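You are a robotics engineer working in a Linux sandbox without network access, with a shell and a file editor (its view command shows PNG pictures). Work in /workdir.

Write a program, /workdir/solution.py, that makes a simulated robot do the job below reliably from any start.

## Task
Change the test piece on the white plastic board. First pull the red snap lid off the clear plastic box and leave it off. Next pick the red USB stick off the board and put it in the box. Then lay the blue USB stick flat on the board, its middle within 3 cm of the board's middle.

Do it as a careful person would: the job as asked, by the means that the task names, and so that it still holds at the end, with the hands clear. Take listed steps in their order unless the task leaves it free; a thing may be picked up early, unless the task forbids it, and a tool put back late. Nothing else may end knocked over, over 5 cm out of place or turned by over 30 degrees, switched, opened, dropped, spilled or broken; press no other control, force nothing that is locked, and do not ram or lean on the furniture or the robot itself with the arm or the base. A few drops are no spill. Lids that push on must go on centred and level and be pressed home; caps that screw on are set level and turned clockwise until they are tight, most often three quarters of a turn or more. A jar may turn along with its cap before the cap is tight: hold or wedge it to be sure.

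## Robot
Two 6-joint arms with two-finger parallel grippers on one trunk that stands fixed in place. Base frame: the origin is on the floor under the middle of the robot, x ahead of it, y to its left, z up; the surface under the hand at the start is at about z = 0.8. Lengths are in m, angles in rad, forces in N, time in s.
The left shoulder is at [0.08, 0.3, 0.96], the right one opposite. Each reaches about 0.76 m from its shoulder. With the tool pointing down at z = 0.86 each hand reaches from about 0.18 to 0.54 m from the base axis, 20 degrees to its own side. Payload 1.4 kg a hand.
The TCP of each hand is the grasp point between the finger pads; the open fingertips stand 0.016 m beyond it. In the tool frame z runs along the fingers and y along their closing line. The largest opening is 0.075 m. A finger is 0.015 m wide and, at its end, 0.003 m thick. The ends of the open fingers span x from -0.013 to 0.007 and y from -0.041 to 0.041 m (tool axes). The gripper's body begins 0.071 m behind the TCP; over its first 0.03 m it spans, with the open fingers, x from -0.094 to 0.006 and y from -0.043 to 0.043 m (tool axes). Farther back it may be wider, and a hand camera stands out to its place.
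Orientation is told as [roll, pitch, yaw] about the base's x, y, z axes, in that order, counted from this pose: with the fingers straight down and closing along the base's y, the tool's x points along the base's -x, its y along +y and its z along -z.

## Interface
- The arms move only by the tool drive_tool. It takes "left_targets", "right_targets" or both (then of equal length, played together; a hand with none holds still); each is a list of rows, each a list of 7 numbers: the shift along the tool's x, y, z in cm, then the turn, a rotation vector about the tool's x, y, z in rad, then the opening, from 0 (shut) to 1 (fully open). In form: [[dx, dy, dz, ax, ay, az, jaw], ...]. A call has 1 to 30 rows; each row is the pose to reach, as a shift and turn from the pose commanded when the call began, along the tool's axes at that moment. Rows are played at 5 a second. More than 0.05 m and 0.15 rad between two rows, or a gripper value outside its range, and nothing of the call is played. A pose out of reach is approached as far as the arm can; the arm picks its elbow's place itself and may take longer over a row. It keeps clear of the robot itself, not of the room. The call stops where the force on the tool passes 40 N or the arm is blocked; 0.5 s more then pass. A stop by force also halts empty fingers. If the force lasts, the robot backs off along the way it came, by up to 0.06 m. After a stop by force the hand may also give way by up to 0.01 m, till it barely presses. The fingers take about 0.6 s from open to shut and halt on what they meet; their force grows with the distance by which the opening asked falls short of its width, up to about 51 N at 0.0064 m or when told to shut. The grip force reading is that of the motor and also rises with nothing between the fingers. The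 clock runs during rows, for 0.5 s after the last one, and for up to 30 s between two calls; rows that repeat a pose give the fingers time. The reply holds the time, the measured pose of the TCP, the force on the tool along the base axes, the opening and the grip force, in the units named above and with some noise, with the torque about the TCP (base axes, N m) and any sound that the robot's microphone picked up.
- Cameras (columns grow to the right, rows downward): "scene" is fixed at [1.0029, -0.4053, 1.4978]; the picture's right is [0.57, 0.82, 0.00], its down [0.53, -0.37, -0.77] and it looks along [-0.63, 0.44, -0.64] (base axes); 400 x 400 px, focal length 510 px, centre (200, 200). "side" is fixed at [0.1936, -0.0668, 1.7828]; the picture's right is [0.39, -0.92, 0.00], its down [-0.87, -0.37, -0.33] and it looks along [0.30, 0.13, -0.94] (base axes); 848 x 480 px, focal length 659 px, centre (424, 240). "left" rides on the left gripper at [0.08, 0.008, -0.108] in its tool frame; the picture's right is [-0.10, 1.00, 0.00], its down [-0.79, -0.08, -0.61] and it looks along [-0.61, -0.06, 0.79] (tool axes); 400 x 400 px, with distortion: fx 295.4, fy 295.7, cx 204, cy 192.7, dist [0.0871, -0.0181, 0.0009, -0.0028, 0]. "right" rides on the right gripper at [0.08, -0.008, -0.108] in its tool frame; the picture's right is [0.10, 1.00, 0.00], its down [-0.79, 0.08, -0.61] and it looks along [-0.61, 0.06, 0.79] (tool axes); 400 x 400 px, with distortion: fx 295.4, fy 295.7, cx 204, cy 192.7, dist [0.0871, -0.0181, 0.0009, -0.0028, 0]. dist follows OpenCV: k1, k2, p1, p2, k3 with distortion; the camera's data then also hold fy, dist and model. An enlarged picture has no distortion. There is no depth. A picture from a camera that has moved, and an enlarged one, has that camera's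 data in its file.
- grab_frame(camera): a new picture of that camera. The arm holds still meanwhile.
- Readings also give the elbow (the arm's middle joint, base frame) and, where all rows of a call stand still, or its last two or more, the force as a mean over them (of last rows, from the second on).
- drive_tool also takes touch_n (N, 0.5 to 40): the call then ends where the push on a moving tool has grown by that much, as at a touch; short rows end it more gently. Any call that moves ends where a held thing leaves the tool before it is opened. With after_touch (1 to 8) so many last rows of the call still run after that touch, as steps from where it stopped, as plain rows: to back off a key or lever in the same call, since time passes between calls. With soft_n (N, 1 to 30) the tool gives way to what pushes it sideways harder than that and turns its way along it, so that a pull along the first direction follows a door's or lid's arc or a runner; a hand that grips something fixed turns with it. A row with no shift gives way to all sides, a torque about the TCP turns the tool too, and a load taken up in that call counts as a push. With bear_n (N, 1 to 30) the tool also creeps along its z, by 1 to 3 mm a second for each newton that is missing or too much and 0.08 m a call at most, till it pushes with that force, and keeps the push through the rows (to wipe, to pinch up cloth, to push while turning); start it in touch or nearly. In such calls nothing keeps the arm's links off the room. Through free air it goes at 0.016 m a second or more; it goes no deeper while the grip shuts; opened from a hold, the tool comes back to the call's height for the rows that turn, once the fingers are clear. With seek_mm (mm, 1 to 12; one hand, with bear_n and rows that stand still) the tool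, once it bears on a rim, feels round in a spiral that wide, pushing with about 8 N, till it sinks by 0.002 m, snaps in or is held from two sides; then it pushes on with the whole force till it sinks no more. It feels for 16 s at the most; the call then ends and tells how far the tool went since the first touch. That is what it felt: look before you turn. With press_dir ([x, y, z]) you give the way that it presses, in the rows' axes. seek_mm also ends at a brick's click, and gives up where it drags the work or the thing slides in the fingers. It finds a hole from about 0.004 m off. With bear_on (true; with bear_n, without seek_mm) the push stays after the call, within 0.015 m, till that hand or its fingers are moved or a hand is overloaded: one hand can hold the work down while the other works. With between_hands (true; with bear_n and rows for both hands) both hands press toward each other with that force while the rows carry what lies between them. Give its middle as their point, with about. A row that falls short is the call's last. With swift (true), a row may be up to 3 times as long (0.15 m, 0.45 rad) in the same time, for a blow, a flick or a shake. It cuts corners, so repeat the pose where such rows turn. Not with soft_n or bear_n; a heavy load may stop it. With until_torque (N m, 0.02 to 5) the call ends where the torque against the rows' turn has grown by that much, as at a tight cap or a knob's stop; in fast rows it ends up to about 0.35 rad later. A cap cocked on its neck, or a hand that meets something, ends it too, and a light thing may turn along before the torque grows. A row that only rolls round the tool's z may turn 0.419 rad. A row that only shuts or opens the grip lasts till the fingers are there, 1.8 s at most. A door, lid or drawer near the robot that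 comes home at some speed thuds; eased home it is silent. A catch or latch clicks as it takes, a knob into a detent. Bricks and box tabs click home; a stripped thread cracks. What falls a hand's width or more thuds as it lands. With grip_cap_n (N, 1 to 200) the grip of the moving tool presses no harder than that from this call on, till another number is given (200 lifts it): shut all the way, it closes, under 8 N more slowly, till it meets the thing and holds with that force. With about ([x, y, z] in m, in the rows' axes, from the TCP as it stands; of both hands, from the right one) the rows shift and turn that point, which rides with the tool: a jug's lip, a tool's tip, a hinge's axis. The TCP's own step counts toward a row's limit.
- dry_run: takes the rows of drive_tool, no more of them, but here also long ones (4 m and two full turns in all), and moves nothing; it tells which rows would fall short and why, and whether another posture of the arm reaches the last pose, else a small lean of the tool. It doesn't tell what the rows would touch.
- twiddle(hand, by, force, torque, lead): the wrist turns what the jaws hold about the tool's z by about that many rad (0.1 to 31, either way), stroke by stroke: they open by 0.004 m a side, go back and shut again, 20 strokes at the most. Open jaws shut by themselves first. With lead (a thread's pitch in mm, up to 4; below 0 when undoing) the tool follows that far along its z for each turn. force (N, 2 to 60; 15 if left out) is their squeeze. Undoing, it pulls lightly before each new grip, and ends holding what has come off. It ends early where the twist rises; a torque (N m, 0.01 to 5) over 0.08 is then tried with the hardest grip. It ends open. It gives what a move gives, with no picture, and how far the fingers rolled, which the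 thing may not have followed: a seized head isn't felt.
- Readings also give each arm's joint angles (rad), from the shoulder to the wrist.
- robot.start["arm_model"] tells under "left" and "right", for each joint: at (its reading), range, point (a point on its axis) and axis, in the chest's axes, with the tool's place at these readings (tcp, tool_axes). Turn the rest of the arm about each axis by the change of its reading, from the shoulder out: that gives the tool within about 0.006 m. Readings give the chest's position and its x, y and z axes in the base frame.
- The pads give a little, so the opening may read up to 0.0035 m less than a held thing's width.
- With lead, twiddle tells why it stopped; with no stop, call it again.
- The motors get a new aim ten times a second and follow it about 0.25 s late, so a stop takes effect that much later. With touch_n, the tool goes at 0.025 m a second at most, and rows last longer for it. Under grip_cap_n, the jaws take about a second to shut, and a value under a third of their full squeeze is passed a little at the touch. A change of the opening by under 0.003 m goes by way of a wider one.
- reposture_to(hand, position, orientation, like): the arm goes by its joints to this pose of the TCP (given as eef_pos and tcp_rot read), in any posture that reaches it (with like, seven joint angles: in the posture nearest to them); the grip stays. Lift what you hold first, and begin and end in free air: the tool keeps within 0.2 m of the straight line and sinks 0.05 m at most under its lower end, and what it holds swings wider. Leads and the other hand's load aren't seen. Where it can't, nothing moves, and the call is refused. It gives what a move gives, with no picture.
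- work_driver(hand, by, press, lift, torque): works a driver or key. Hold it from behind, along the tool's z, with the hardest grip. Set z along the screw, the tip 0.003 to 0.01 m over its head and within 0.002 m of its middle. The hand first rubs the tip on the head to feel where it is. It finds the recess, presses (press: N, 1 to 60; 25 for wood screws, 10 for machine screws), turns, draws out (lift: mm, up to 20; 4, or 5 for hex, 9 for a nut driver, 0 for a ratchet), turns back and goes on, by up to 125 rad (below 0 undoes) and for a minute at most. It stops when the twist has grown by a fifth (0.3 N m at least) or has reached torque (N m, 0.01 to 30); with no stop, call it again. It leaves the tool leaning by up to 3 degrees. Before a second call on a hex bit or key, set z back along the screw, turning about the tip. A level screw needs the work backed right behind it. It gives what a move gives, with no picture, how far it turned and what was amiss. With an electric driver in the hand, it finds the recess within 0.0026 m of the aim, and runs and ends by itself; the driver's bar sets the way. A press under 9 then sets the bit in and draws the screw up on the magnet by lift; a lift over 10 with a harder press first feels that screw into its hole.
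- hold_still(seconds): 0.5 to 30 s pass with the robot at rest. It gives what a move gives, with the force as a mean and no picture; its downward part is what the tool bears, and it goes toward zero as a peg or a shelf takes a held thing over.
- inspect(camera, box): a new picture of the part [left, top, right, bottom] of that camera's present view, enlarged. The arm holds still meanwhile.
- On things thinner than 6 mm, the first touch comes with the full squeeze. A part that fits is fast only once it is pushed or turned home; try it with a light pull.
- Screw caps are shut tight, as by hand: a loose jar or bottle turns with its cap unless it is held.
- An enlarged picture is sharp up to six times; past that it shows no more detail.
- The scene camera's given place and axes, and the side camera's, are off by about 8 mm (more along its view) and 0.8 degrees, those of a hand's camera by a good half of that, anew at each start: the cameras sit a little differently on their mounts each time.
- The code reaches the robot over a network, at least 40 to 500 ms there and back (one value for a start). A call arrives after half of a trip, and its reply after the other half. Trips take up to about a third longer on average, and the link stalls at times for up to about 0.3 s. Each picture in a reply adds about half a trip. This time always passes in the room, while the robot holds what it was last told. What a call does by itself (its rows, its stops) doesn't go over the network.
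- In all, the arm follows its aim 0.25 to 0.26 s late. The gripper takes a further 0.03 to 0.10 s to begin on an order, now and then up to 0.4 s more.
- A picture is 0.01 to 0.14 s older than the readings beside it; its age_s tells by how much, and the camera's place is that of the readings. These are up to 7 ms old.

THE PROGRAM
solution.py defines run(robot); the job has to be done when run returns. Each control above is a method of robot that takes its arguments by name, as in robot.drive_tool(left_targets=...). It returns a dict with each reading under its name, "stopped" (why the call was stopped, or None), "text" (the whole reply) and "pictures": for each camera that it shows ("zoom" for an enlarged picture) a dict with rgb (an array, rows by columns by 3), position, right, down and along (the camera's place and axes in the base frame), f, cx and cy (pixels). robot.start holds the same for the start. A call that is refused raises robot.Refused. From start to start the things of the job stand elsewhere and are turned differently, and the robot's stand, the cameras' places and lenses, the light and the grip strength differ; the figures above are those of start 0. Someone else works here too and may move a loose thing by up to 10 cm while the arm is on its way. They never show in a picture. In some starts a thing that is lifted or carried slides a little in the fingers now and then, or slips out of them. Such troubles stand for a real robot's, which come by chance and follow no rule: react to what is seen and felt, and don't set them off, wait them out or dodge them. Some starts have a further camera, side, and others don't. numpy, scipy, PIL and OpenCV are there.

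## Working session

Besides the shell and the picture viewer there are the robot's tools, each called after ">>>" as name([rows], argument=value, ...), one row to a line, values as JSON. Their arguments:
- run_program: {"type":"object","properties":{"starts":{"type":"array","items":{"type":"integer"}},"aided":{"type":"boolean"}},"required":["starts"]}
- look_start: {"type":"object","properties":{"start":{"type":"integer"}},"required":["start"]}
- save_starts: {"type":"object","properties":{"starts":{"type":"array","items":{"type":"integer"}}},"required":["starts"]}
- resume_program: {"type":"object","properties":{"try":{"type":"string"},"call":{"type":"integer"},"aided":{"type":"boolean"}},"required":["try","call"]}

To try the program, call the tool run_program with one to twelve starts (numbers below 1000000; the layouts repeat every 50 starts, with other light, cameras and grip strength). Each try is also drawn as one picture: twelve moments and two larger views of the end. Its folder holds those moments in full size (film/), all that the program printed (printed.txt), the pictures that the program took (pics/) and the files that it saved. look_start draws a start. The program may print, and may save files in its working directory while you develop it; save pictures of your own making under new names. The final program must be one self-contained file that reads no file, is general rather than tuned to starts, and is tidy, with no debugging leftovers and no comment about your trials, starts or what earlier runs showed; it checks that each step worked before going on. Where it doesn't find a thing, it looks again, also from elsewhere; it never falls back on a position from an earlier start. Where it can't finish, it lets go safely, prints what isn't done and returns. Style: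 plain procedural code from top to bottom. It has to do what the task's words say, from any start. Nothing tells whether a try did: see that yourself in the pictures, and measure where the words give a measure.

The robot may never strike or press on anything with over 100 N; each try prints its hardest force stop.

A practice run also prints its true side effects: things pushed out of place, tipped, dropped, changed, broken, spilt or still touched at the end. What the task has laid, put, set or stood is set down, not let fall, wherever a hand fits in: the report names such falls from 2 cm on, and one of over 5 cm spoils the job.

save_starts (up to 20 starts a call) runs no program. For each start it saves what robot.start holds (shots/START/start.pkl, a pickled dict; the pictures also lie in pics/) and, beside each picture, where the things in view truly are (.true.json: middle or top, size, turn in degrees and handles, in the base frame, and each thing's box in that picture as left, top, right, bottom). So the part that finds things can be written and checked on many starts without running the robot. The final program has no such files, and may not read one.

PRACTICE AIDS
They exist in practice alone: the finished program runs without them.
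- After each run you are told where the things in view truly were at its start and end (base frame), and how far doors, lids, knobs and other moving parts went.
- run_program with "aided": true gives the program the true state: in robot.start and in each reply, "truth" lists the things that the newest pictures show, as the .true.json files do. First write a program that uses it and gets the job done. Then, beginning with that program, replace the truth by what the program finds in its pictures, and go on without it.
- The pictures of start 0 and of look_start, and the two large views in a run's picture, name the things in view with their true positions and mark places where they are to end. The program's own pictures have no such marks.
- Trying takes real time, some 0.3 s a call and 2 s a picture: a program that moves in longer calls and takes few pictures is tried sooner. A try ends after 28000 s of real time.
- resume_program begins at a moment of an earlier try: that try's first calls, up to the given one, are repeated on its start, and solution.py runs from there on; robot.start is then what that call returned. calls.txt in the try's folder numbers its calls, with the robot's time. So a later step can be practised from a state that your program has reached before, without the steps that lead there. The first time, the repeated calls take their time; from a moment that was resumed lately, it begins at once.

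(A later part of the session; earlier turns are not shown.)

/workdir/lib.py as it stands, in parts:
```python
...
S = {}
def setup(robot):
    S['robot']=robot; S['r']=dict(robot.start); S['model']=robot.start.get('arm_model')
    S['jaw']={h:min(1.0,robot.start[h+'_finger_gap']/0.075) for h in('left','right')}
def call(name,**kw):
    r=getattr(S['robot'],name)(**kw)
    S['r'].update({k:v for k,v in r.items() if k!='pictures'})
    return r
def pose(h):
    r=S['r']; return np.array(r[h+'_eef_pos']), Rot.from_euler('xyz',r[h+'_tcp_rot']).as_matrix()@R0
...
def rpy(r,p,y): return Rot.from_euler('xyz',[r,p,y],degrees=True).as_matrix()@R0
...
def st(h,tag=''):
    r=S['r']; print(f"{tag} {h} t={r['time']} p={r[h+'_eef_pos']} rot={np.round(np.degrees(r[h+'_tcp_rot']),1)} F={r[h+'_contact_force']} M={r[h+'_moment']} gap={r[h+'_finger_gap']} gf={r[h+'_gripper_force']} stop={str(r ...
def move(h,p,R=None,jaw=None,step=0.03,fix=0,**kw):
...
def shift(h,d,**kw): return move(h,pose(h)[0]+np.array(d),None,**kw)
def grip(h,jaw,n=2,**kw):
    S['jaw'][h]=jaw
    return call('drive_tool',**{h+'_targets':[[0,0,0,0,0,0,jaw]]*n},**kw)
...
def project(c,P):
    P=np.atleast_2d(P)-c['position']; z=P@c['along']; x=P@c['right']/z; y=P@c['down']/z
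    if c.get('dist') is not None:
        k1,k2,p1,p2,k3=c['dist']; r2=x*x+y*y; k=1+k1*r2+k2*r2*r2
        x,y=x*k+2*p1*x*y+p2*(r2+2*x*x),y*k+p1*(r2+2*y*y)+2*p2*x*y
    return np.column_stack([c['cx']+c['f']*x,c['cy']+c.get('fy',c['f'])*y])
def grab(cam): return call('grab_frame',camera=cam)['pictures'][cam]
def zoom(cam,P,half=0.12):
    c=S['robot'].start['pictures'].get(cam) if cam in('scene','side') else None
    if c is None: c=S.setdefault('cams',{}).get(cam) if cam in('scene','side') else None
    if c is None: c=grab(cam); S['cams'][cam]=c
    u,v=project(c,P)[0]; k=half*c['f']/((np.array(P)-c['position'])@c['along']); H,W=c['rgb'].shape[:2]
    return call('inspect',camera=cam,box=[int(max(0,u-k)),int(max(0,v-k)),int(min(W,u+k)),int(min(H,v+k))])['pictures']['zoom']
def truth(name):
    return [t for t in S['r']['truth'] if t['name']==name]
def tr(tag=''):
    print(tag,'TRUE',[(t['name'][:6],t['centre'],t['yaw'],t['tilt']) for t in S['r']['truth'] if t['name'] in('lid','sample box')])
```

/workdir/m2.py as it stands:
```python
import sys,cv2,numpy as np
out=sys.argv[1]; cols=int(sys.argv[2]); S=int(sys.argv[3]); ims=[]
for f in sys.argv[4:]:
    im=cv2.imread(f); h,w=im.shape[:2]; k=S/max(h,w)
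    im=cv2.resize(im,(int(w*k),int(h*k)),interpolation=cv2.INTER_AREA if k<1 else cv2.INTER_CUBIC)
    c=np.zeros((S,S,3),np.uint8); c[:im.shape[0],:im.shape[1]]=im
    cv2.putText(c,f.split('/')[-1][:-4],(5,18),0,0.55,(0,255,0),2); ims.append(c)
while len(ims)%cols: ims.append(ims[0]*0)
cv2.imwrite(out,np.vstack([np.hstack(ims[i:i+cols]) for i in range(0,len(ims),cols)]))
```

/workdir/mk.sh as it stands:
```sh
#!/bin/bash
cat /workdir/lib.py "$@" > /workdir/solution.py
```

>>> resume_program(try="runs/011_start17", call=5, aided=true)

```text
start 17: the program ran to its end; ended at 33 s after 20 calls; force stops 0; side effects: none; picture: runs/012_start17/film.png
truly, at the start (base frame, m): sample box middle [0.448, -0.12, 0.83], turned -90.0 degrees; usb stick middle [0.53, 0.251, 0.817], turned -25.0 degrees; usb stick middle [0.31, -0.163, 0.804], turned -90.0 degrees; white plastic board middle [0.454, 0.253, 0.806], turned -25.0 degrees; lid middle [0.448, -0.12, 0.859], turned -90.0 degrees; usb stick middle [0.638, -0.3, 0.804], turned -94.0 degrees; camera target plate middle [0.519, 0.071, 0.813], turned -26.0 degrees; usb stick middle [0.693, -0.305, 0.804], turned -85.0 degrees; dowel pin middle [0.714, -0.161, 0.829], turned -90.0 degrees; red test lead middle [0.745, 0.294, 0.803]; usb stick middle [0.748, -0.3, 0.804], turned -102.0 degrees; dowel pin middle [0.714, -0.109, 0.829], turned -90.0 degrees; pin stand middle [0.74, -0.135, 0.809], turned -90.0 degrees; dowel pin middle [0.766, -0.161, 0.829], turned -90.0 degrees; crimp pin middle [0.754, 0.094, 0.803], turned -59.0 degrees; dowel pin middle [0.766, -0.109, 0.829], turned -90.0 degrees
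truly, at the end (base frame, m): sample box middle [0.448, -0.085, 0.83], turned -89.0 degrees; usb stick middle [0.53, 0.251, 0.817], turned -25.0 degrees; usb stick middle [0.31, -0.163, 0.804], turned -90.0 degrees; white plastic board middle [0.454, 0.253, 0.806], turned -25.0 degrees; lid middle [0.448, -0.085, 0.859], turned -89.0 degrees; usb stick middle [0.638, -0.3, 0.804], turned -94.0 degrees; dowel pin middle [0.714, -0.161, 0.829], turned -90.0 degrees; usb stick middle [0.693, -0.305, 0.804], turned -85.0 degrees; dowel pin middle [0.714, -0.109, 0.829], turned -90.0 degrees; camera target plate middle [0.519, 0.071, 0.813], turned -26.0 degrees; pin stand middle [0.74, -0.135, 0.809], turned -90.0 degrees; dowel pin middle [0.766, -0.161, 0.829], turned -90.0 degrees; usb stick middle [0.748, -0.3, 0.804], turned -102.0 degrees; dowel pin middle [0.766, -0.109, 0.829], turned -90.0 degrees; red test lead middle [0.745, 0.294, 0.803]; crimp pin middle [0.754, 0.094, 0.803], turned -59.0 degrees
z 0.869 right t=11.8 p=[0.449, -0.2063, 0.8705] rot=[  0.1  27.  -90.2] F=[5.0, -2.0, -1.4] M=[0.02, 0.01, 0.03] gap=0.0 gf=35.9 stop=None
 TRUE [('sample', [0.448, -0.111, 0.83], -90.0, 0), ('lid', [0.448, -0.111, 0.859], -90.0, 0)]
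rel [-0.001   0.0953 -0.0405]
z 0.817 right t=17.3 p=[0.4529, -0.1986, 0.8166] rot=[  0.1  26.  -91.2] F=[3.1, -6.0, 3.4] M=[-0.15, 0.0, 0.02] gap=0.0 gf=35.6 stop=None
 TRUE [('sample', [0.448, -0.111, 0.83], -90.0, 0), ('lid', [0.448, -0.111, 0.859], -90.0, 0)]
rel [-0.0049  0.0876  0.0134]
z 0.827 right t=22.4 p=[0.4483, -0.1864, 0.8239] rot=[ -0.5  26.9 -90.1] F=[4.2, -0.9, -2.5] M=[-0.05, 0.0, 0.04] gap=0.0 gf=36.5 stop=None
 TRUE [('sample', [0.448, -0.104, 0.83], -90.0, 0), ('lid', [0.448, -0.104, 0.859], -90.0, 0)]
rel [-0.0003  0.0824  0.0061]
z 0.837 right t=27.6 p=[0.4527, -0.1809, 0.8403] rot=[  0.9  27.  -89.5] F=[3.6, -0.4, -1.7] M=[0.03, 0.0, 0.06] gap=0.0 gf=36.3 stop=None
 TRUE [('sample', [0.448, -0.092, 0.83], -89.0, 0), ('lid', [0.448, -0.092, 0.859], -89.0, 0)]
rel [-0.0047  0.0889 -0.0103]
z 0.869 right t=32.1 p=[0.4501, -0.1799, 0.8723] rot=[  0.3  27.1 -89.8] F=[3.3, -1.0, 0.4] M=[0.04, 0.0, 0.03] gap=0.0 gf=36.3 stop=None
 TRUE [('sample', [0.448, -0.085, 0.83], -89.0, 0), ('lid', [0.448, -0.085, 0.859], -89.0, 0)]
rel [-0.0021  0.0949 -0.0423]
```

```bash
cd /workdir; cat > e.py <<'E'
def run(robot):
    setup(robot)
    S['jaw']={'left':1,'right':1}
    b=np.array(truth('sample box')[0]['centre'])
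    R=rpy(0,33,-90)
    move('right',[b[0],b[1]-0.11,0.83],R,fix=1); st('right')
    shift('right',[0,0,-0.03],touch_n=8,step=0.004); st('right','table')
    zt=pose('right')[0][2]
    for k in range(5):
        move('right',[b[0],b[1]-0.09+0.01*k,zt],R,step=0.004); st('right'); tr()
    grab('right'); zoom('scene',b+[0,-0.06,0],0.08)
    for j in (0.94,0.88,0.82,0):
        grip('right',j,2); st('right'); tr()
        if j==0.94: zoom('scene',b+[0,-0.06,0],0.08)
    shift('right',[0,0,0.04],step=0.01); st('right'); tr()
    zoom('scene',b+[0,-0.06,0],0.12)
E
./mk.sh e.py
```

```text
(no output)
```

>>> resume_program(try="runs/011_start17", call=5, aided=true)

```text
start 17: the program ran to its end; ended at 27 s after 18 calls; force stops 0; side effects: tub/cap is still touched; picture: runs/013_start17/film.png
truly, at the start (base frame, m): sample box middle [0.448, -0.12, 0.83], turned -90.0 degrees; usb stick middle [0.53, 0.251, 0.817], turned -25.0 degrees; usb stick middle [0.31, -0.163, 0.804], turned -90.0 degrees; white plastic board middle [0.454, 0.253, 0.806], turned -25.0 degrees; lid middle [0.448, -0.12, 0.859], turned -90.0 degrees; usb stick middle [0.638, -0.3, 0.804], turned -94.0 degrees; camera target plate middle [0.519, 0.071, 0.813], turned -26.0 degrees; usb stick middle [0.693, -0.305, 0.804], turned -85.0 degrees; dowel pin middle [0.714, -0.161, 0.829], turned -90.0 degrees; red test lead middle [0.745, 0.294, 0.803]; usb stick middle [0.748, -0.3, 0.804], turned -102.0 degrees; dowel pin middle [0.714, -0.109, 0.829], turned -90.0 degrees; pin stand middle [0.74, -0.135, 0.809], turned -90.0 degrees; dowel pin middle [0.766, -0.161, 0.829], turned -90.0 degrees; crimp pin middle [0.754, 0.094, 0.803], turned -59.0 degrees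; dowel pin middle [0.766, -0.109, 0.829], turned -90.0 degrees
truly, at the end (base frame, m): sample box middle [0.451, -0.072, 0.832], turned -89.0 degrees; usb stick middle [0.53, 0.251, 0.817], turned -25.0 degrees; usb stick middle [0.31, -0.163, 0.804], turned -90.0 degrees; white plastic board middle [0.454, 0.253, 0.806], turned -25.0 degrees; lid middle [0.451, -0.071, 0.861], turned -89.0 degrees; usb stick middle [0.638, -0.3, 0.804], turned -94.0 degrees; camera target plate middle [0.519, 0.071, 0.813], turned -26.0 degrees; dowel pin middle [0.714, -0.161, 0.829], turned -90.0 degrees; dowel pin middle [0.714, -0.109, 0.829], turned -90.0 degrees; usb stick middle [0.693, -0.305, 0.804], turned -85.0 degrees; pin stand middle [0.74, -0.135, 0.809], turned -90.0 degrees; dowel pin middle [0.766, -0.161, 0.829], turned -90.0 degrees; dowel pin middle [0.766, -0.109, 0.829], turned -90.0 degrees; usb stick middle [0.748, -0.3, 0.804], turned -102.0 degrees; red test lead middle [0.745, 0.294, 0.803]; crimp pin middle [0.754, 0.094, 0.803], turned -59.0 degrees
ble right t=12.1 p=[0.451, -0.2282, 0.8161] rot=[  0.5  34.8 -89.9] F=[3.7, -2.7, 0.4] M=[-0.12, -0.02, -0.03] gap=0.0749 gf=0.0 stop=stopped in row 8 (right hand): the force on the tool changed by as much as 
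 right t=13.7 p=[0.451, -0.2185, 0.8166] rot=[  0.5  31.6 -90.3] F=[4.0, -3.3, 0.6] M=[-0.01, -0.08, -0.08] gap=0.075 gf=0.1 stop=None
 TRUE [('sample', [0.448, -0.12, 0.83], -90.0, 0), ('lid', [0.448, -0.12, 0.859], -90.0, 0)]
 right t=15.3 p=[0.4474, -0.1974, 0.8171] rot=[  0.2  32.3 -89.5] F=[2.8, -1.8, 1.6] M=[-0.11, -0.12, -0.05] gap=0.0749 gf=0.1 stop=None
 TRUE [('sample', [0.448, -0.12, 0.83], -90.0, 0), ('lid', [0.448, -0.12, 0.859], -90.0, 0)]
 right t=16.3 p=[0.4474, -0.1888, 0.8171] rot=[ -0.1  32.8 -89.6] F=[2.3, -3.2, 0.8] M=[-0.11, -0.01, -0.02] gap=0.075 gf=0.1 stop=None
 TRUE [('sample', [0.448, -0.12, 0.83], -90.0, 0), ('lid', [0.448, -0.12, 0.859], -90.0, 0)]
 right t=17.6 p=[0.4492, -0.1859, 0.817] rot=[ -0.2  33.6 -91. ] F=[3.9, -6.1, 2.1] M=[-0.14, -0.09, -0.13] gap=0.0749 gf=0.1 stop=None
 TRUE [('sample', [0.448, -0.119, 0.83], -90.0, 0), ('lid', [0.448, -0.119, 0.859], -90.0, 0)]
 right t=19.0 p=[0.449, -0.1684, 0.817] rot=[  0.7  33.3 -89.7] F=[0.9, -3.5, 2.7] M=[-0.13, -0.13, -0.13] gap=0.0749 gf=0.1 stop=None
 TRUE [('sample', [0.453, -0.107, 0.83], -94.0, 0), ('lid', [0.453, -0.107, 0.859], -94.0, 0)]
 right t=20.7 p=[0.4471, -0.163, 0.8168] rot=[  0.7  33.3 -88.9] F=[-1.2, 0.3, 1.2] M=[0.01, 0.02, 0.04] gap=0.071 gf=0.4 stop=None
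 TRUE [('sample', [0.451, -0.1, 0.83], -92.0, 0), ('lid', [0.451, -0.1, 0.859], -92.0, 0)]
 right t=21.9 p=[0.4474, -0.1629, 0.8167] rot=[  0.8  33.3 -88.9] F=[0.7, -0.5, 3.5] M=[-0.09, -0.01, 0.01] gap=0.0659 gf=0.2 stop=None
 TRUE [('sample', [0.451, -0.096, 0.83], -89.0, 0), ('lid', [0.451, -0.096, 0.859], -89.0, 0)]
 right t=23.9 p=[0.4474, -0.1624, 0.8169] rot=[  0.6  33.5 -89.1] F=[0.6, -0.8, 1.2] M=[0.07, -0.01, 0.05] gap=0.0619 gf=0.0 stop=None
 TRUE [('sample', [0.451, -0.094, 0.83], -89.0, 0), ('lid', [0.451, -0.094, 0.859], -89.0, 0)]
 right t=25.6 p=[0.4472, -0.1621, 0.8162] rot=[  0.8  33.6 -89. ] F=[-2.5, -0.4, 1.6] M=[0.08, -0.06, -0.05] gap=0.0 gf=38.7 stop=None
 TRUE [('sample', [0.451, -0.073, 0.83], -88.0, 0), ('lid', [0.451, -0.073, 0.859], -88.0, 0)]
 right t=27.2 p=[0.4399, -0.1613, 0.844] rot=[ -1.9  33.4 -90.3] F=[4.4, -0.6, -3.5] M=[0.09, -0.03, 0.03] gap=0.0 gf=39.1 stop=None
 TRUE [('sample', [0.451, -0.072, 0.832], -89.0, 1), ('lid', [0.45, -0.071, 0.861], -89.0, 1)]
```

```bash
cd /workdir; ls runs/013_start17/pics/*.png; python3 m2.py v/a.png 3 600 $(ls runs/013_start17/pics/*zoom.png)
```

```text
runs/013_start17/pics/017_right.png
runs/013_start17/pics/018_scene.png
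runs/013_start17/pics/019_zoom.png
runs/013_start17/pics/021_zoom.png
runs/013_start17/pics/027_zoom.png
```

View /workdir/v/a.png

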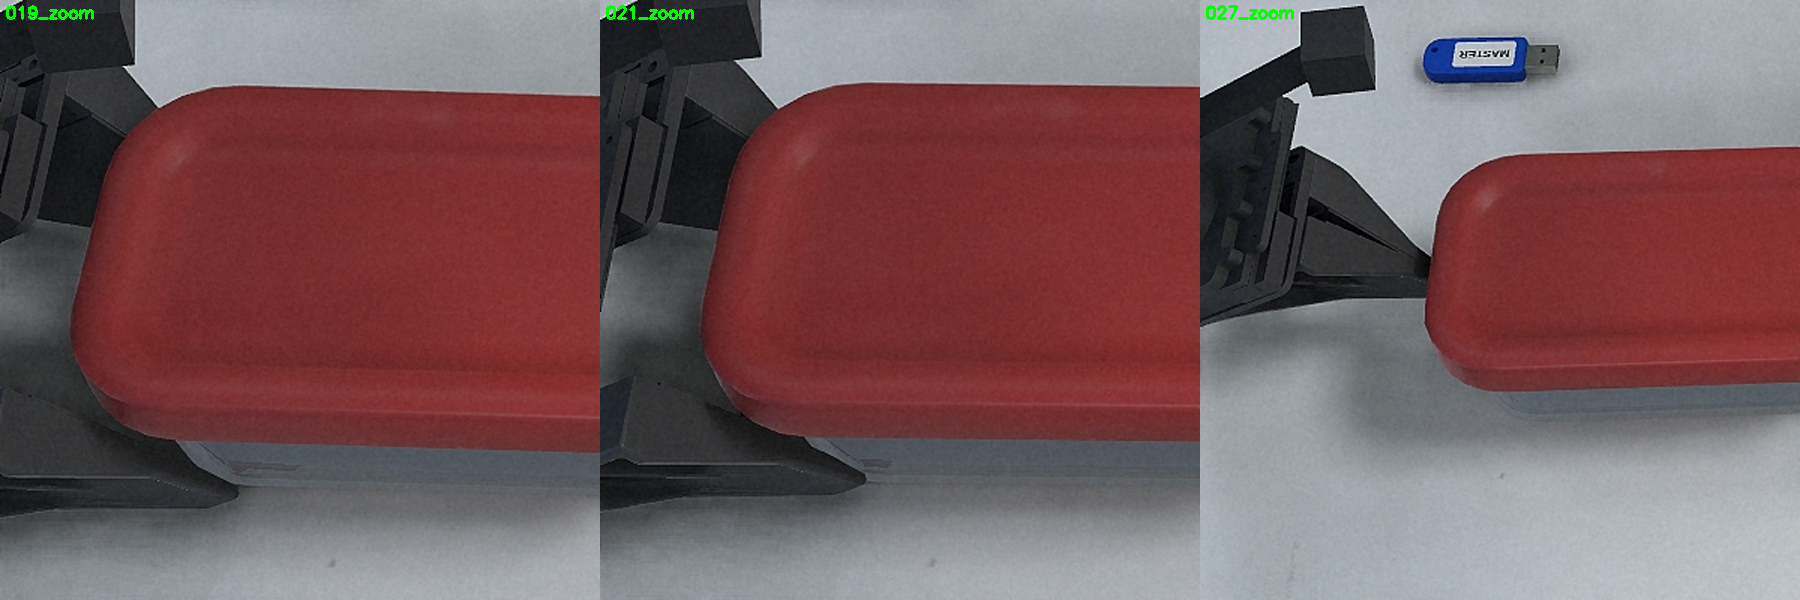

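```bash
cd /workdir; cat > e.py <<'E'
def boxframe(Rnom):
    b=np.array(truth('sample box')[0]['centre'])
    return b-0.0305*Rnom[:,2]
def run(robot):
    setup(robot)
    b=np.array(truth('lid')[0]['centre'])
    shift('right',[0,0,0.04],jaw=0.5); shift('left',[0,0,0.08])
    R=rpy(0,0,90)
    move('right',[b[0]-0.043,b[1]+0.03,0.92],R); 
    move('right',[b[0]-0.043,b[1]+0.03,0.90],R,fix=1); st('right')
    shift('right',[0,0,-0.035],touch_n=8,step=0.004); st('right','pinch')
    grip('right',0,4); st('right'); tr()
    shift('right',[0,0,0.08]); st('right'); tr()
    Rx=Rot.from_euler('x',45,degrees=True).as_matrix()
    move('right',[0.38,-0.05,0.99],Rx@R,fix=1); st('right'); tr()
    o=boxframe(Rx)
    a=np.radians(20)
    z=Rx@[0,-np.cos(a),np.sin(a)]; x=Rx@[0,-np.sin(a),-np.cos(a)]
    RB=np.column_stack([x,np.cross(z,x),z])
    tip=lambda v,h:o+Rx@[0,v,h]-RB@[-0.007,0,0.016]
    move('left',tip(0.16,0.0),RB); st('left')
    move('left',tip(0.09,0.006),RB,fix=1); st('left')
    grab('left'); zoom('scene',o,0.2); zoom('side',o,0.2)
    for v in (0.07,0.05,0.035,0.025):
        move('left',tip(v,0.006),RB,step=0.005); st('left'); tr()
    grab('left'); zoom('scene',o,0.2)
    grip('left',0,4); st('left'); tr()
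    grab('left'); zoom('scene',o,0.2)
    for k in range(8):
        r=call('drive_tool',right_targets=[[*(100*pose('right')[1].T@Rx@[0,0,0.006]),0,0,0,0]],left_targets=[[*(100*pose('left')[1].T@Rx@[0,0,-0.006]),0,0,0,0]])
        st('right'); st('left'); tr()
        if np.linalg.norm(np.array(truth('lid')[0]['centre'])-truth('sample box')[0]['centre'])>0.034 or r['right_finger_gap']<0.003: break
    grab('left'); zoom('scene',o,0.2)
E
./mk.sh e.py
```

```text
(no output)
```

>>> run_program(starts=[17], aided=true)

```text
start 17: the program ran to its end; ended at 32 s after 30 calls; force stops 0; side effects: tub tipped; tub was pushed out of place; tub is still touched; tub/cap is still touched; picture: runs/014_start17/film.png
truly, at the start (base frame, m): sample box middle [0.448, -0.12, 0.83], turned -90.0 degrees; usb stick middle [0.53, 0.251, 0.817], turned -25.0 degrees; usb stick middle [0.31, -0.163, 0.804], turned -90.0 degrees; white plastic board middle [0.454, 0.253, 0.806], turned -25.0 degrees; lid middle [0.448, -0.12, 0.859], turned -90.0 degrees; usb stick middle [0.638, -0.3, 0.804], turned -94.0 degrees; camera target plate middle [0.519, 0.071, 0.813], turned -26.0 degrees; usb stick middle [0.693, -0.305, 0.804], turned -85.0 degrees; dowel pin middle [0.714, -0.161, 0.829], turned -90.0 degrees; red test lead middle [0.745, 0.294, 0.803]; usb stick middle [0.748, -0.3, 0.804], turned -102.0 degrees; dowel pin middle [0.714, -0.109, 0.829], turned -90.0 degrees; pin stand middle [0.74, -0.135, 0.809], turned -90.0 degrees; dowel pin middle [0.766, -0.161, 0.829], turned -90.0 degrees; crimp pin middle [0.754, 0.094, 0.803], turned -59.0 degrees; dowel pin middle [0.766, -0.109, 0.829], turned -90.0 degrees
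truly, at the end (base frame, m): sample box middle [0.414, -0.026, 0.913], turned -95.0 degrees; usb stick middle [0.53, 0.251, 0.817], turned -25.0 degrees; usb stick middle [0.31, -0.163, 0.804], turned -90.0 degrees; white plastic board middle [0.454, 0.253, 0.806], turned -25.0 degrees; lid middle [0.419, -0.068, 0.966], turned -94.0 degrees; camera target plate middle [0.519, 0.071, 0.813], turned -26.0 degrees; dowel pin middle [0.714, -0.109, 0.829], turned -90.0 degrees; crimp pin middle [0.754, 0.094, 0.803], turned -59.0 degrees; dowel pin middle [0.714, -0.161, 0.829], turned -90.0 degrees; pin stand middle [0.74, -0.135, 0.809], turned -90.0 degrees; dowel pin middle [0.766, -0.109, 0.829], turned -90.0 degrees; usb stick middle [0.638, -0.3, 0.804], turned -94.0 degrees; dowel pin middle [0.766, -0.161, 0.829], turned -90.0 degrees; red test lead middle [0.745, 0.294, 0.803]; usb stick middle [0.693, -0.305, 0.804], turned -85.0 degrees
[  0.1 -64.6 -89.6] F=[0.3, 1.3, 1.0] M=[0.09, 0.11, 0.02] gap=0.075 gf=0.0 stop=None
 left t=21.2 p=[0.4165, 0.0629, 0.9764] rot=[ -0.7 -65.  -89.4] F=[-4.5, -0.2, 0.2] M=[-0.04, -0.02, 0.0] gap=0.075 gf=0.1 stop=None
 left t=23.1 p=[0.4176, 0.0508, 0.9661] rot=[ -0.4 -65.1 -89.6] F=[0.7, 1.0, 2.6] M=[-0.03, -0.02, -0.06] gap=0.075 gf=0.0 stop=None
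 TRUE [('sample', [0.417, -0.035, 0.932], -93.0, 45), ('lid', [0.417, -0.056, 0.952], -93.0, 45)]
 left t=24.7 p=[0.4172, 0.0347, 0.9494] rot=[  0.9 -65.  -91. ] F=[-2.4, 2.1, 1.7] M=[0.0, 0.07, -0.06] gap=0.075 gf=0.1 stop=None
 TRUE [('sample', [0.417, -0.035, 0.932], -93.0, 45), ('lid', [0.417, -0.056, 0.952], -93.0, 45)]
 left t=25.9 p=[0.4172, 0.0256, 0.9409] rot=[  0.  -65.  -89.8] F=[0.1, 1.6, 1.2] M=[-0.04, 0.01, -0.02] gap=0.075 gf=0.1 stop=None
 TRUE [('sample', [0.417, -0.036, 0.932], -93.0, 45), ('lid', [0.417, -0.056, 0.952], -93.0, 45)]
 left t=27.1 p=[0.4166, 0.0169, 0.9336] rot=[  0.2 -65.  -90.1] F=[0.4, 0.8, 2.8] M=[0.0, 0.03, -0.05] gap=0.075 gf=0.1 stop=None
 TRUE [('sample', [0.417, -0.036, 0.932], -93.0, 45), ('lid', [0.417, -0.056, 0.952], -93.0, 45)]
 left t=29.1 p=[0.4167, 0.0164, 0.9328] rot=[  0.1 -65.1 -90.1] F=[-2.9, 1.1, 1.7] M=[0.04, -0.01, 0.02] gap=0.0733 gf=53.2 stop=None
 TRUE [('sample', [0.417, -0.036, 0.931], -93.0, 45), ('lid', [0.417, -0.057, 0.952], -93.0, 45)]
 right t=30.2 p=[0.3786, -0.0518, 0.9884] rot=[  0.2 -44.7  89.6] F=[-0.6, 2.3, -3.3] M=[-0.09, -0.13, -0.16] gap=0.0109 gf=53.1 stop=None
 left t=30.2 p=[0.4176, 0.018, 0.9326] rot=[  0.  -65.2 -89.9] F=[-0.8, -0.6, 2.3] M=[0.15, 0.13, 0.25] gap=0.0733 gf=52.9 stop=None
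 TRUE [('sample', [0.417, -0.036, 0.931], -94.0, 45), ('lid', [0.417, -0.057, 0.952], -94.0, 45)]
 right t=31.0 p=[0.3771, -0.0535, 0.9894] rot=[  1.  -45.   89.3] F=[-3.2, 3.3, -5.8] M=[-0.12, -0.18, -0.22] gap=0.0109 gf=53.1 stop=None
 left t=31.0 p=[0.4166, 0.0169, 0.9331] rot=[ -0.2 -66.  -90.2] F=[1.4, -2.8, 4.1] M=[0.18, 0.28, 0.33] gap=0.0733 gf=52.6 stop=None
 TRUE [('sample', [0.415, -0.038, 0.932], -94.0, 45), ('lid', [0.415, -0.058, 0.953], -94.0, 45)]
 right t=31.9 p=[0.3812, -0.0621, 1.0017] rot=[ -0.4 -45.4  89.8] F=[1.0, 1.5, -1.4] M=[-0.07, -0.02, -0.1] gap=0.0109 gf=52.7 stop=None heard: pop
 left t=31.9 p=[0.4149, 0.0283, 0.9156] rot=[ -2.6 -64.8 -87.5] F=[4.2, -1.0, 0.0] M=[-0.01, 0.12, -0.02] gap=0.0733 gf=52.9 stop=None heard: pop
 TRUE [('sample', [0.414, -0.026, 0.913], -95.0, 46), ('lid', [0.42, -0.068, 0.966], -94.0, 46)]
```

```bash
cd /workdir; head -8 runs/014_start17/printed.txt | cut -c1-200; python3 m2.py v/a.png 4 480 $(ls runs/014_start17/pics/*.png | grep -v 000_ | grep -v 'scene\|side' | sed -n '1,3p;4,7p;9p')
```

```text
 right t=7.3 p=[0.4051, -0.0903, 0.8992] rot=[ 0.1  0.3 90.2] F=[1.4, 0.4, 1.5] M=[-0.02, 0.05, -0.04] gap=0.0381 gf=0.1 stop=None
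pinch right t=9.6 p=[0.4028, -0.092, 0.8836] rot=[ 0.2  0.8 90.3] F=[-1.4, -1.5, 0.5] M=[-0.05, 0.03, 0.01] gap=0.0381 gf=0.0 stop=stopped in row 8 (right hand): the force on the tool changed by as mu
 right t=11.2 p=[0.4026, -0.0917, 0.8833] rot=[ 0.4  0.5 90.2] F=[-2.8, -1.0, 0.3] M=[0.05, -0.02, -0.01] gap=0.0109 gf=52.8 stop=None
 TRUE [('sample', [0.443, -0.121, 0.83], -91.0, 0), ('lid', [0.443, -0.121, 0.859], -91.0, 0)]
 right t=12.5 p=[0.403, -0.0909, 0.9581] rot=[ 1.   0.6 90.4] F=[-2.3, -2.0, -3.2] M=[0.01, -0.05, 0.0] gap=0.0109 gf=52.6 stop=None
 TRUE [('sample', [0.443, -0.119, 0.904], -91.0, 0), ('lid', [0.444, -0.119, 0.933], -91.0, 0)]
 right t=15.3 p=[0.3787, -0.0507, 0.9886] rot=[  0.1 -44.8  89.8] F=[3.9, 2.1, 0.4] M=[-0.08, 0.03, 0.02] gap=0.0109 gf=53.0 stop=None
 TRUE [('sample', [0.417, -0.035, 0.932], -93.0, 45), ('lid', [0.417, -0.056, 0.952], -93.0, 45)]
```

View /workdir/v/a.png

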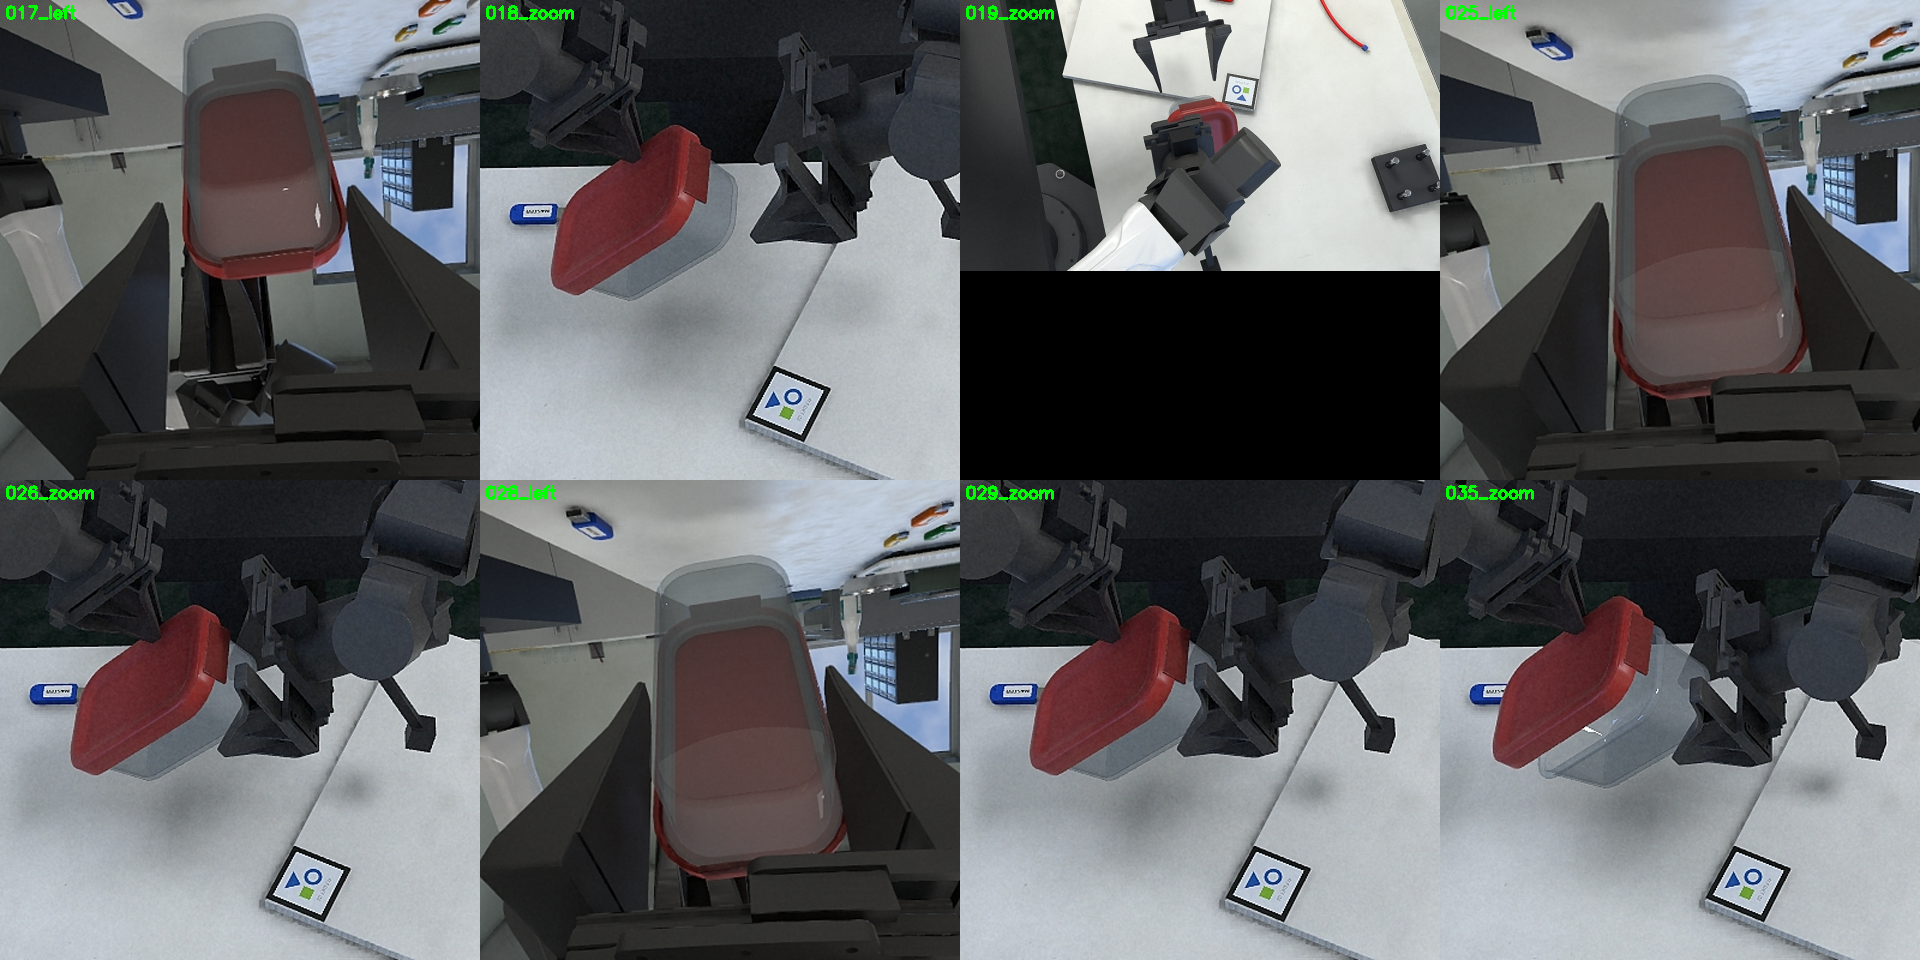

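```bash
cd /workdir
cat > t.py <<'E'
from lib import *
import json, glob
from scipy.optimize import least_squares
def load(f):
    c={k:(np.array(v) if isinstance(v,list) else v) for k,v in json.load(open(f[:-4]+'.json')).items()}; c['rgb']=cv2.imread(f)[:,:,::-1]; return c
def ring(a,b,r,z,n=7):
    t=np.linspace(0,np.pi/2,n); P=[]
    for k,(sx,sy) in enumerate(((1,1),(-1,1),(-1,-1),(1,-1))):
        P.append(np.column_stack([sx*(a-r)+r*np.cos(t+k*np.pi/2),sy*(b-r)+r*np.sin(t+k*np.pi/2),np.full(n,z)]))
    return np.vstack(P)
def parts(s):
    r,z1,ins,tw,tb,tt,to,b=s
    lid=np.vstack([ring(.049,b,r,.051),ring(.049,b,r,z1),ring(.049-ins,b-ins,r-ins,.068)])
    tab=np.array([[x,y,z] for x in(-tw,tw) for y in(to-.002,to) for z in(tb,tt)])
    return [lid,tab,tab*[1,-1,1]]
def sd(c,P,pts):
    out=[]
    for Q in P:
        uv=project(c,Q); h=uv[cv2.convexHull(uv.astype(np.float32),returnPoints=False)[:,0]]
        e=np.roll(h,-1,0)-h; n=np.column_stack([e[:,1],-e[:,0]]); n/=np.linalg.norm(n,axis=1)[:,None]+1e-9
        out.append((pts@n.T-(n*h).sum(1)).max(1))
    return np.min(out,0)
def edge(c):
    f=cv2.GaussianBlur(c['rgb'].astype(np.float32),(0,0),0.8); red=(f[...,0]-f[...,1:].max(2))/(f[...,0]+10)
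    big=cv2.resize(red,None,fx=3,fy=3); m=(big>0.27).astype(np.uint8)
    ct=max(cv2.findContours(m,cv2.RETR_EXTERNAL,cv2.CHAIN_APPROX_NONE)[0],key=cv2.contourArea)[::6,0]
    p=(ct+0.5)/3; H,W=red.shape
    return p[(p>2).all(1)&(p[:,0]<W-2)&(p[:,1]<H-2)]
D=[('runs/004_start0/pics/001_zoom.png',[.55,-.152]),('runs/004_start0/pics/004_zoom.png',[.55,-.152]),('runs/006_start2/pics/021_zoom.png',[.406,-.17]),('runs/007_start14/pics/036_zoom.png',[.56,-.117]),('runs/005_start0/pics/005_right.png',[.55,-.152]),('runs/005_start0/pics/013_right.png',[.55,-.152]),('runs/007_start14/pics/033_right.png',[.56,-.117]),('runs/006_start2/pics/030_right.png',[.406,-.17])]
C=[load(f) for f,_ in D]; E=[edge(c) for c in C]
def res(x,each=False):
    P=parts(x[:8]); o=[]
    for i,(c,e) in enumerate(zip(C,E)):
        q=x[8+6*i:14+6*i]; R=Rot.from_rotvec(q[3:]).as_matrix(); t=np.r_[D[i][1],0.8]+q[:3]
        o.append(sd(c,[p@R.T+t for p in P],e)); o.append(q[3:]/(0.01 if i<4 else 0.05))
    return o if each else np.concatenate(o)
x=np.r_[.028,.064,.004,.026,.043,.063,.086,.085,np.zeros(6*len(C))]
for fs in (8,3,1): x=least_squares(res,x,loss='cauchy',f_scale=fs,x_scale=0.01,diff_step=None,max_nfev=25).x
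print(x[:8]); o=res(x,True)
for i in range(len(C)): print(D[i][0],x[8+6*i:11+6*i],np.degrees(x[11+6*i:14+6*i]).round(1),np.median(abs(o[2*i])).round(2))
E
python3 t.py
```

```text
[0.03   0.0671 0.0437 0.0263 0.0427 0.0456 0.0885 0.0863]
runs/004_start0/pics/001_zoom.png [-0.0015  0.0107 -0.0138] [ 0.6 -0.4 -0.1] 0.14
runs/004_start0/pics/004_zoom.png [ 0.0048 -0.0064 -0.019 ] [ 1.  -1.9  0.3] 0.16
runs/006_start2/pics/021_zoom.png [-0.0092 -0.0073 -0.0169] [ 0.1  0.1 -0. ] 0.14
runs/007_start14/pics/036_zoom.png [-0.0042 -0.0046 -0.0176] [ 0.2  0.1 -0.7] 0.12
runs/005_start0/pics/005_right.png [-0.1544 -0.1128 -0.0012] [ 1.   7.5 -6.7] 1.67
runs/005_start0/pics/013_right.png [-0.0948 -0.1219  0.0076] [ 0.5  6.  -9.4] 0.46
runs/007_start14/pics/033_right.png [0.001  0.0068 0.0126] [6.1 1.8 0.4] 0.24
runs/006_start2/pics/030_right.png [ 0.0033 -0.0007 -0.024 ] [-9.3 -0.3 -2.2] 3.07
```

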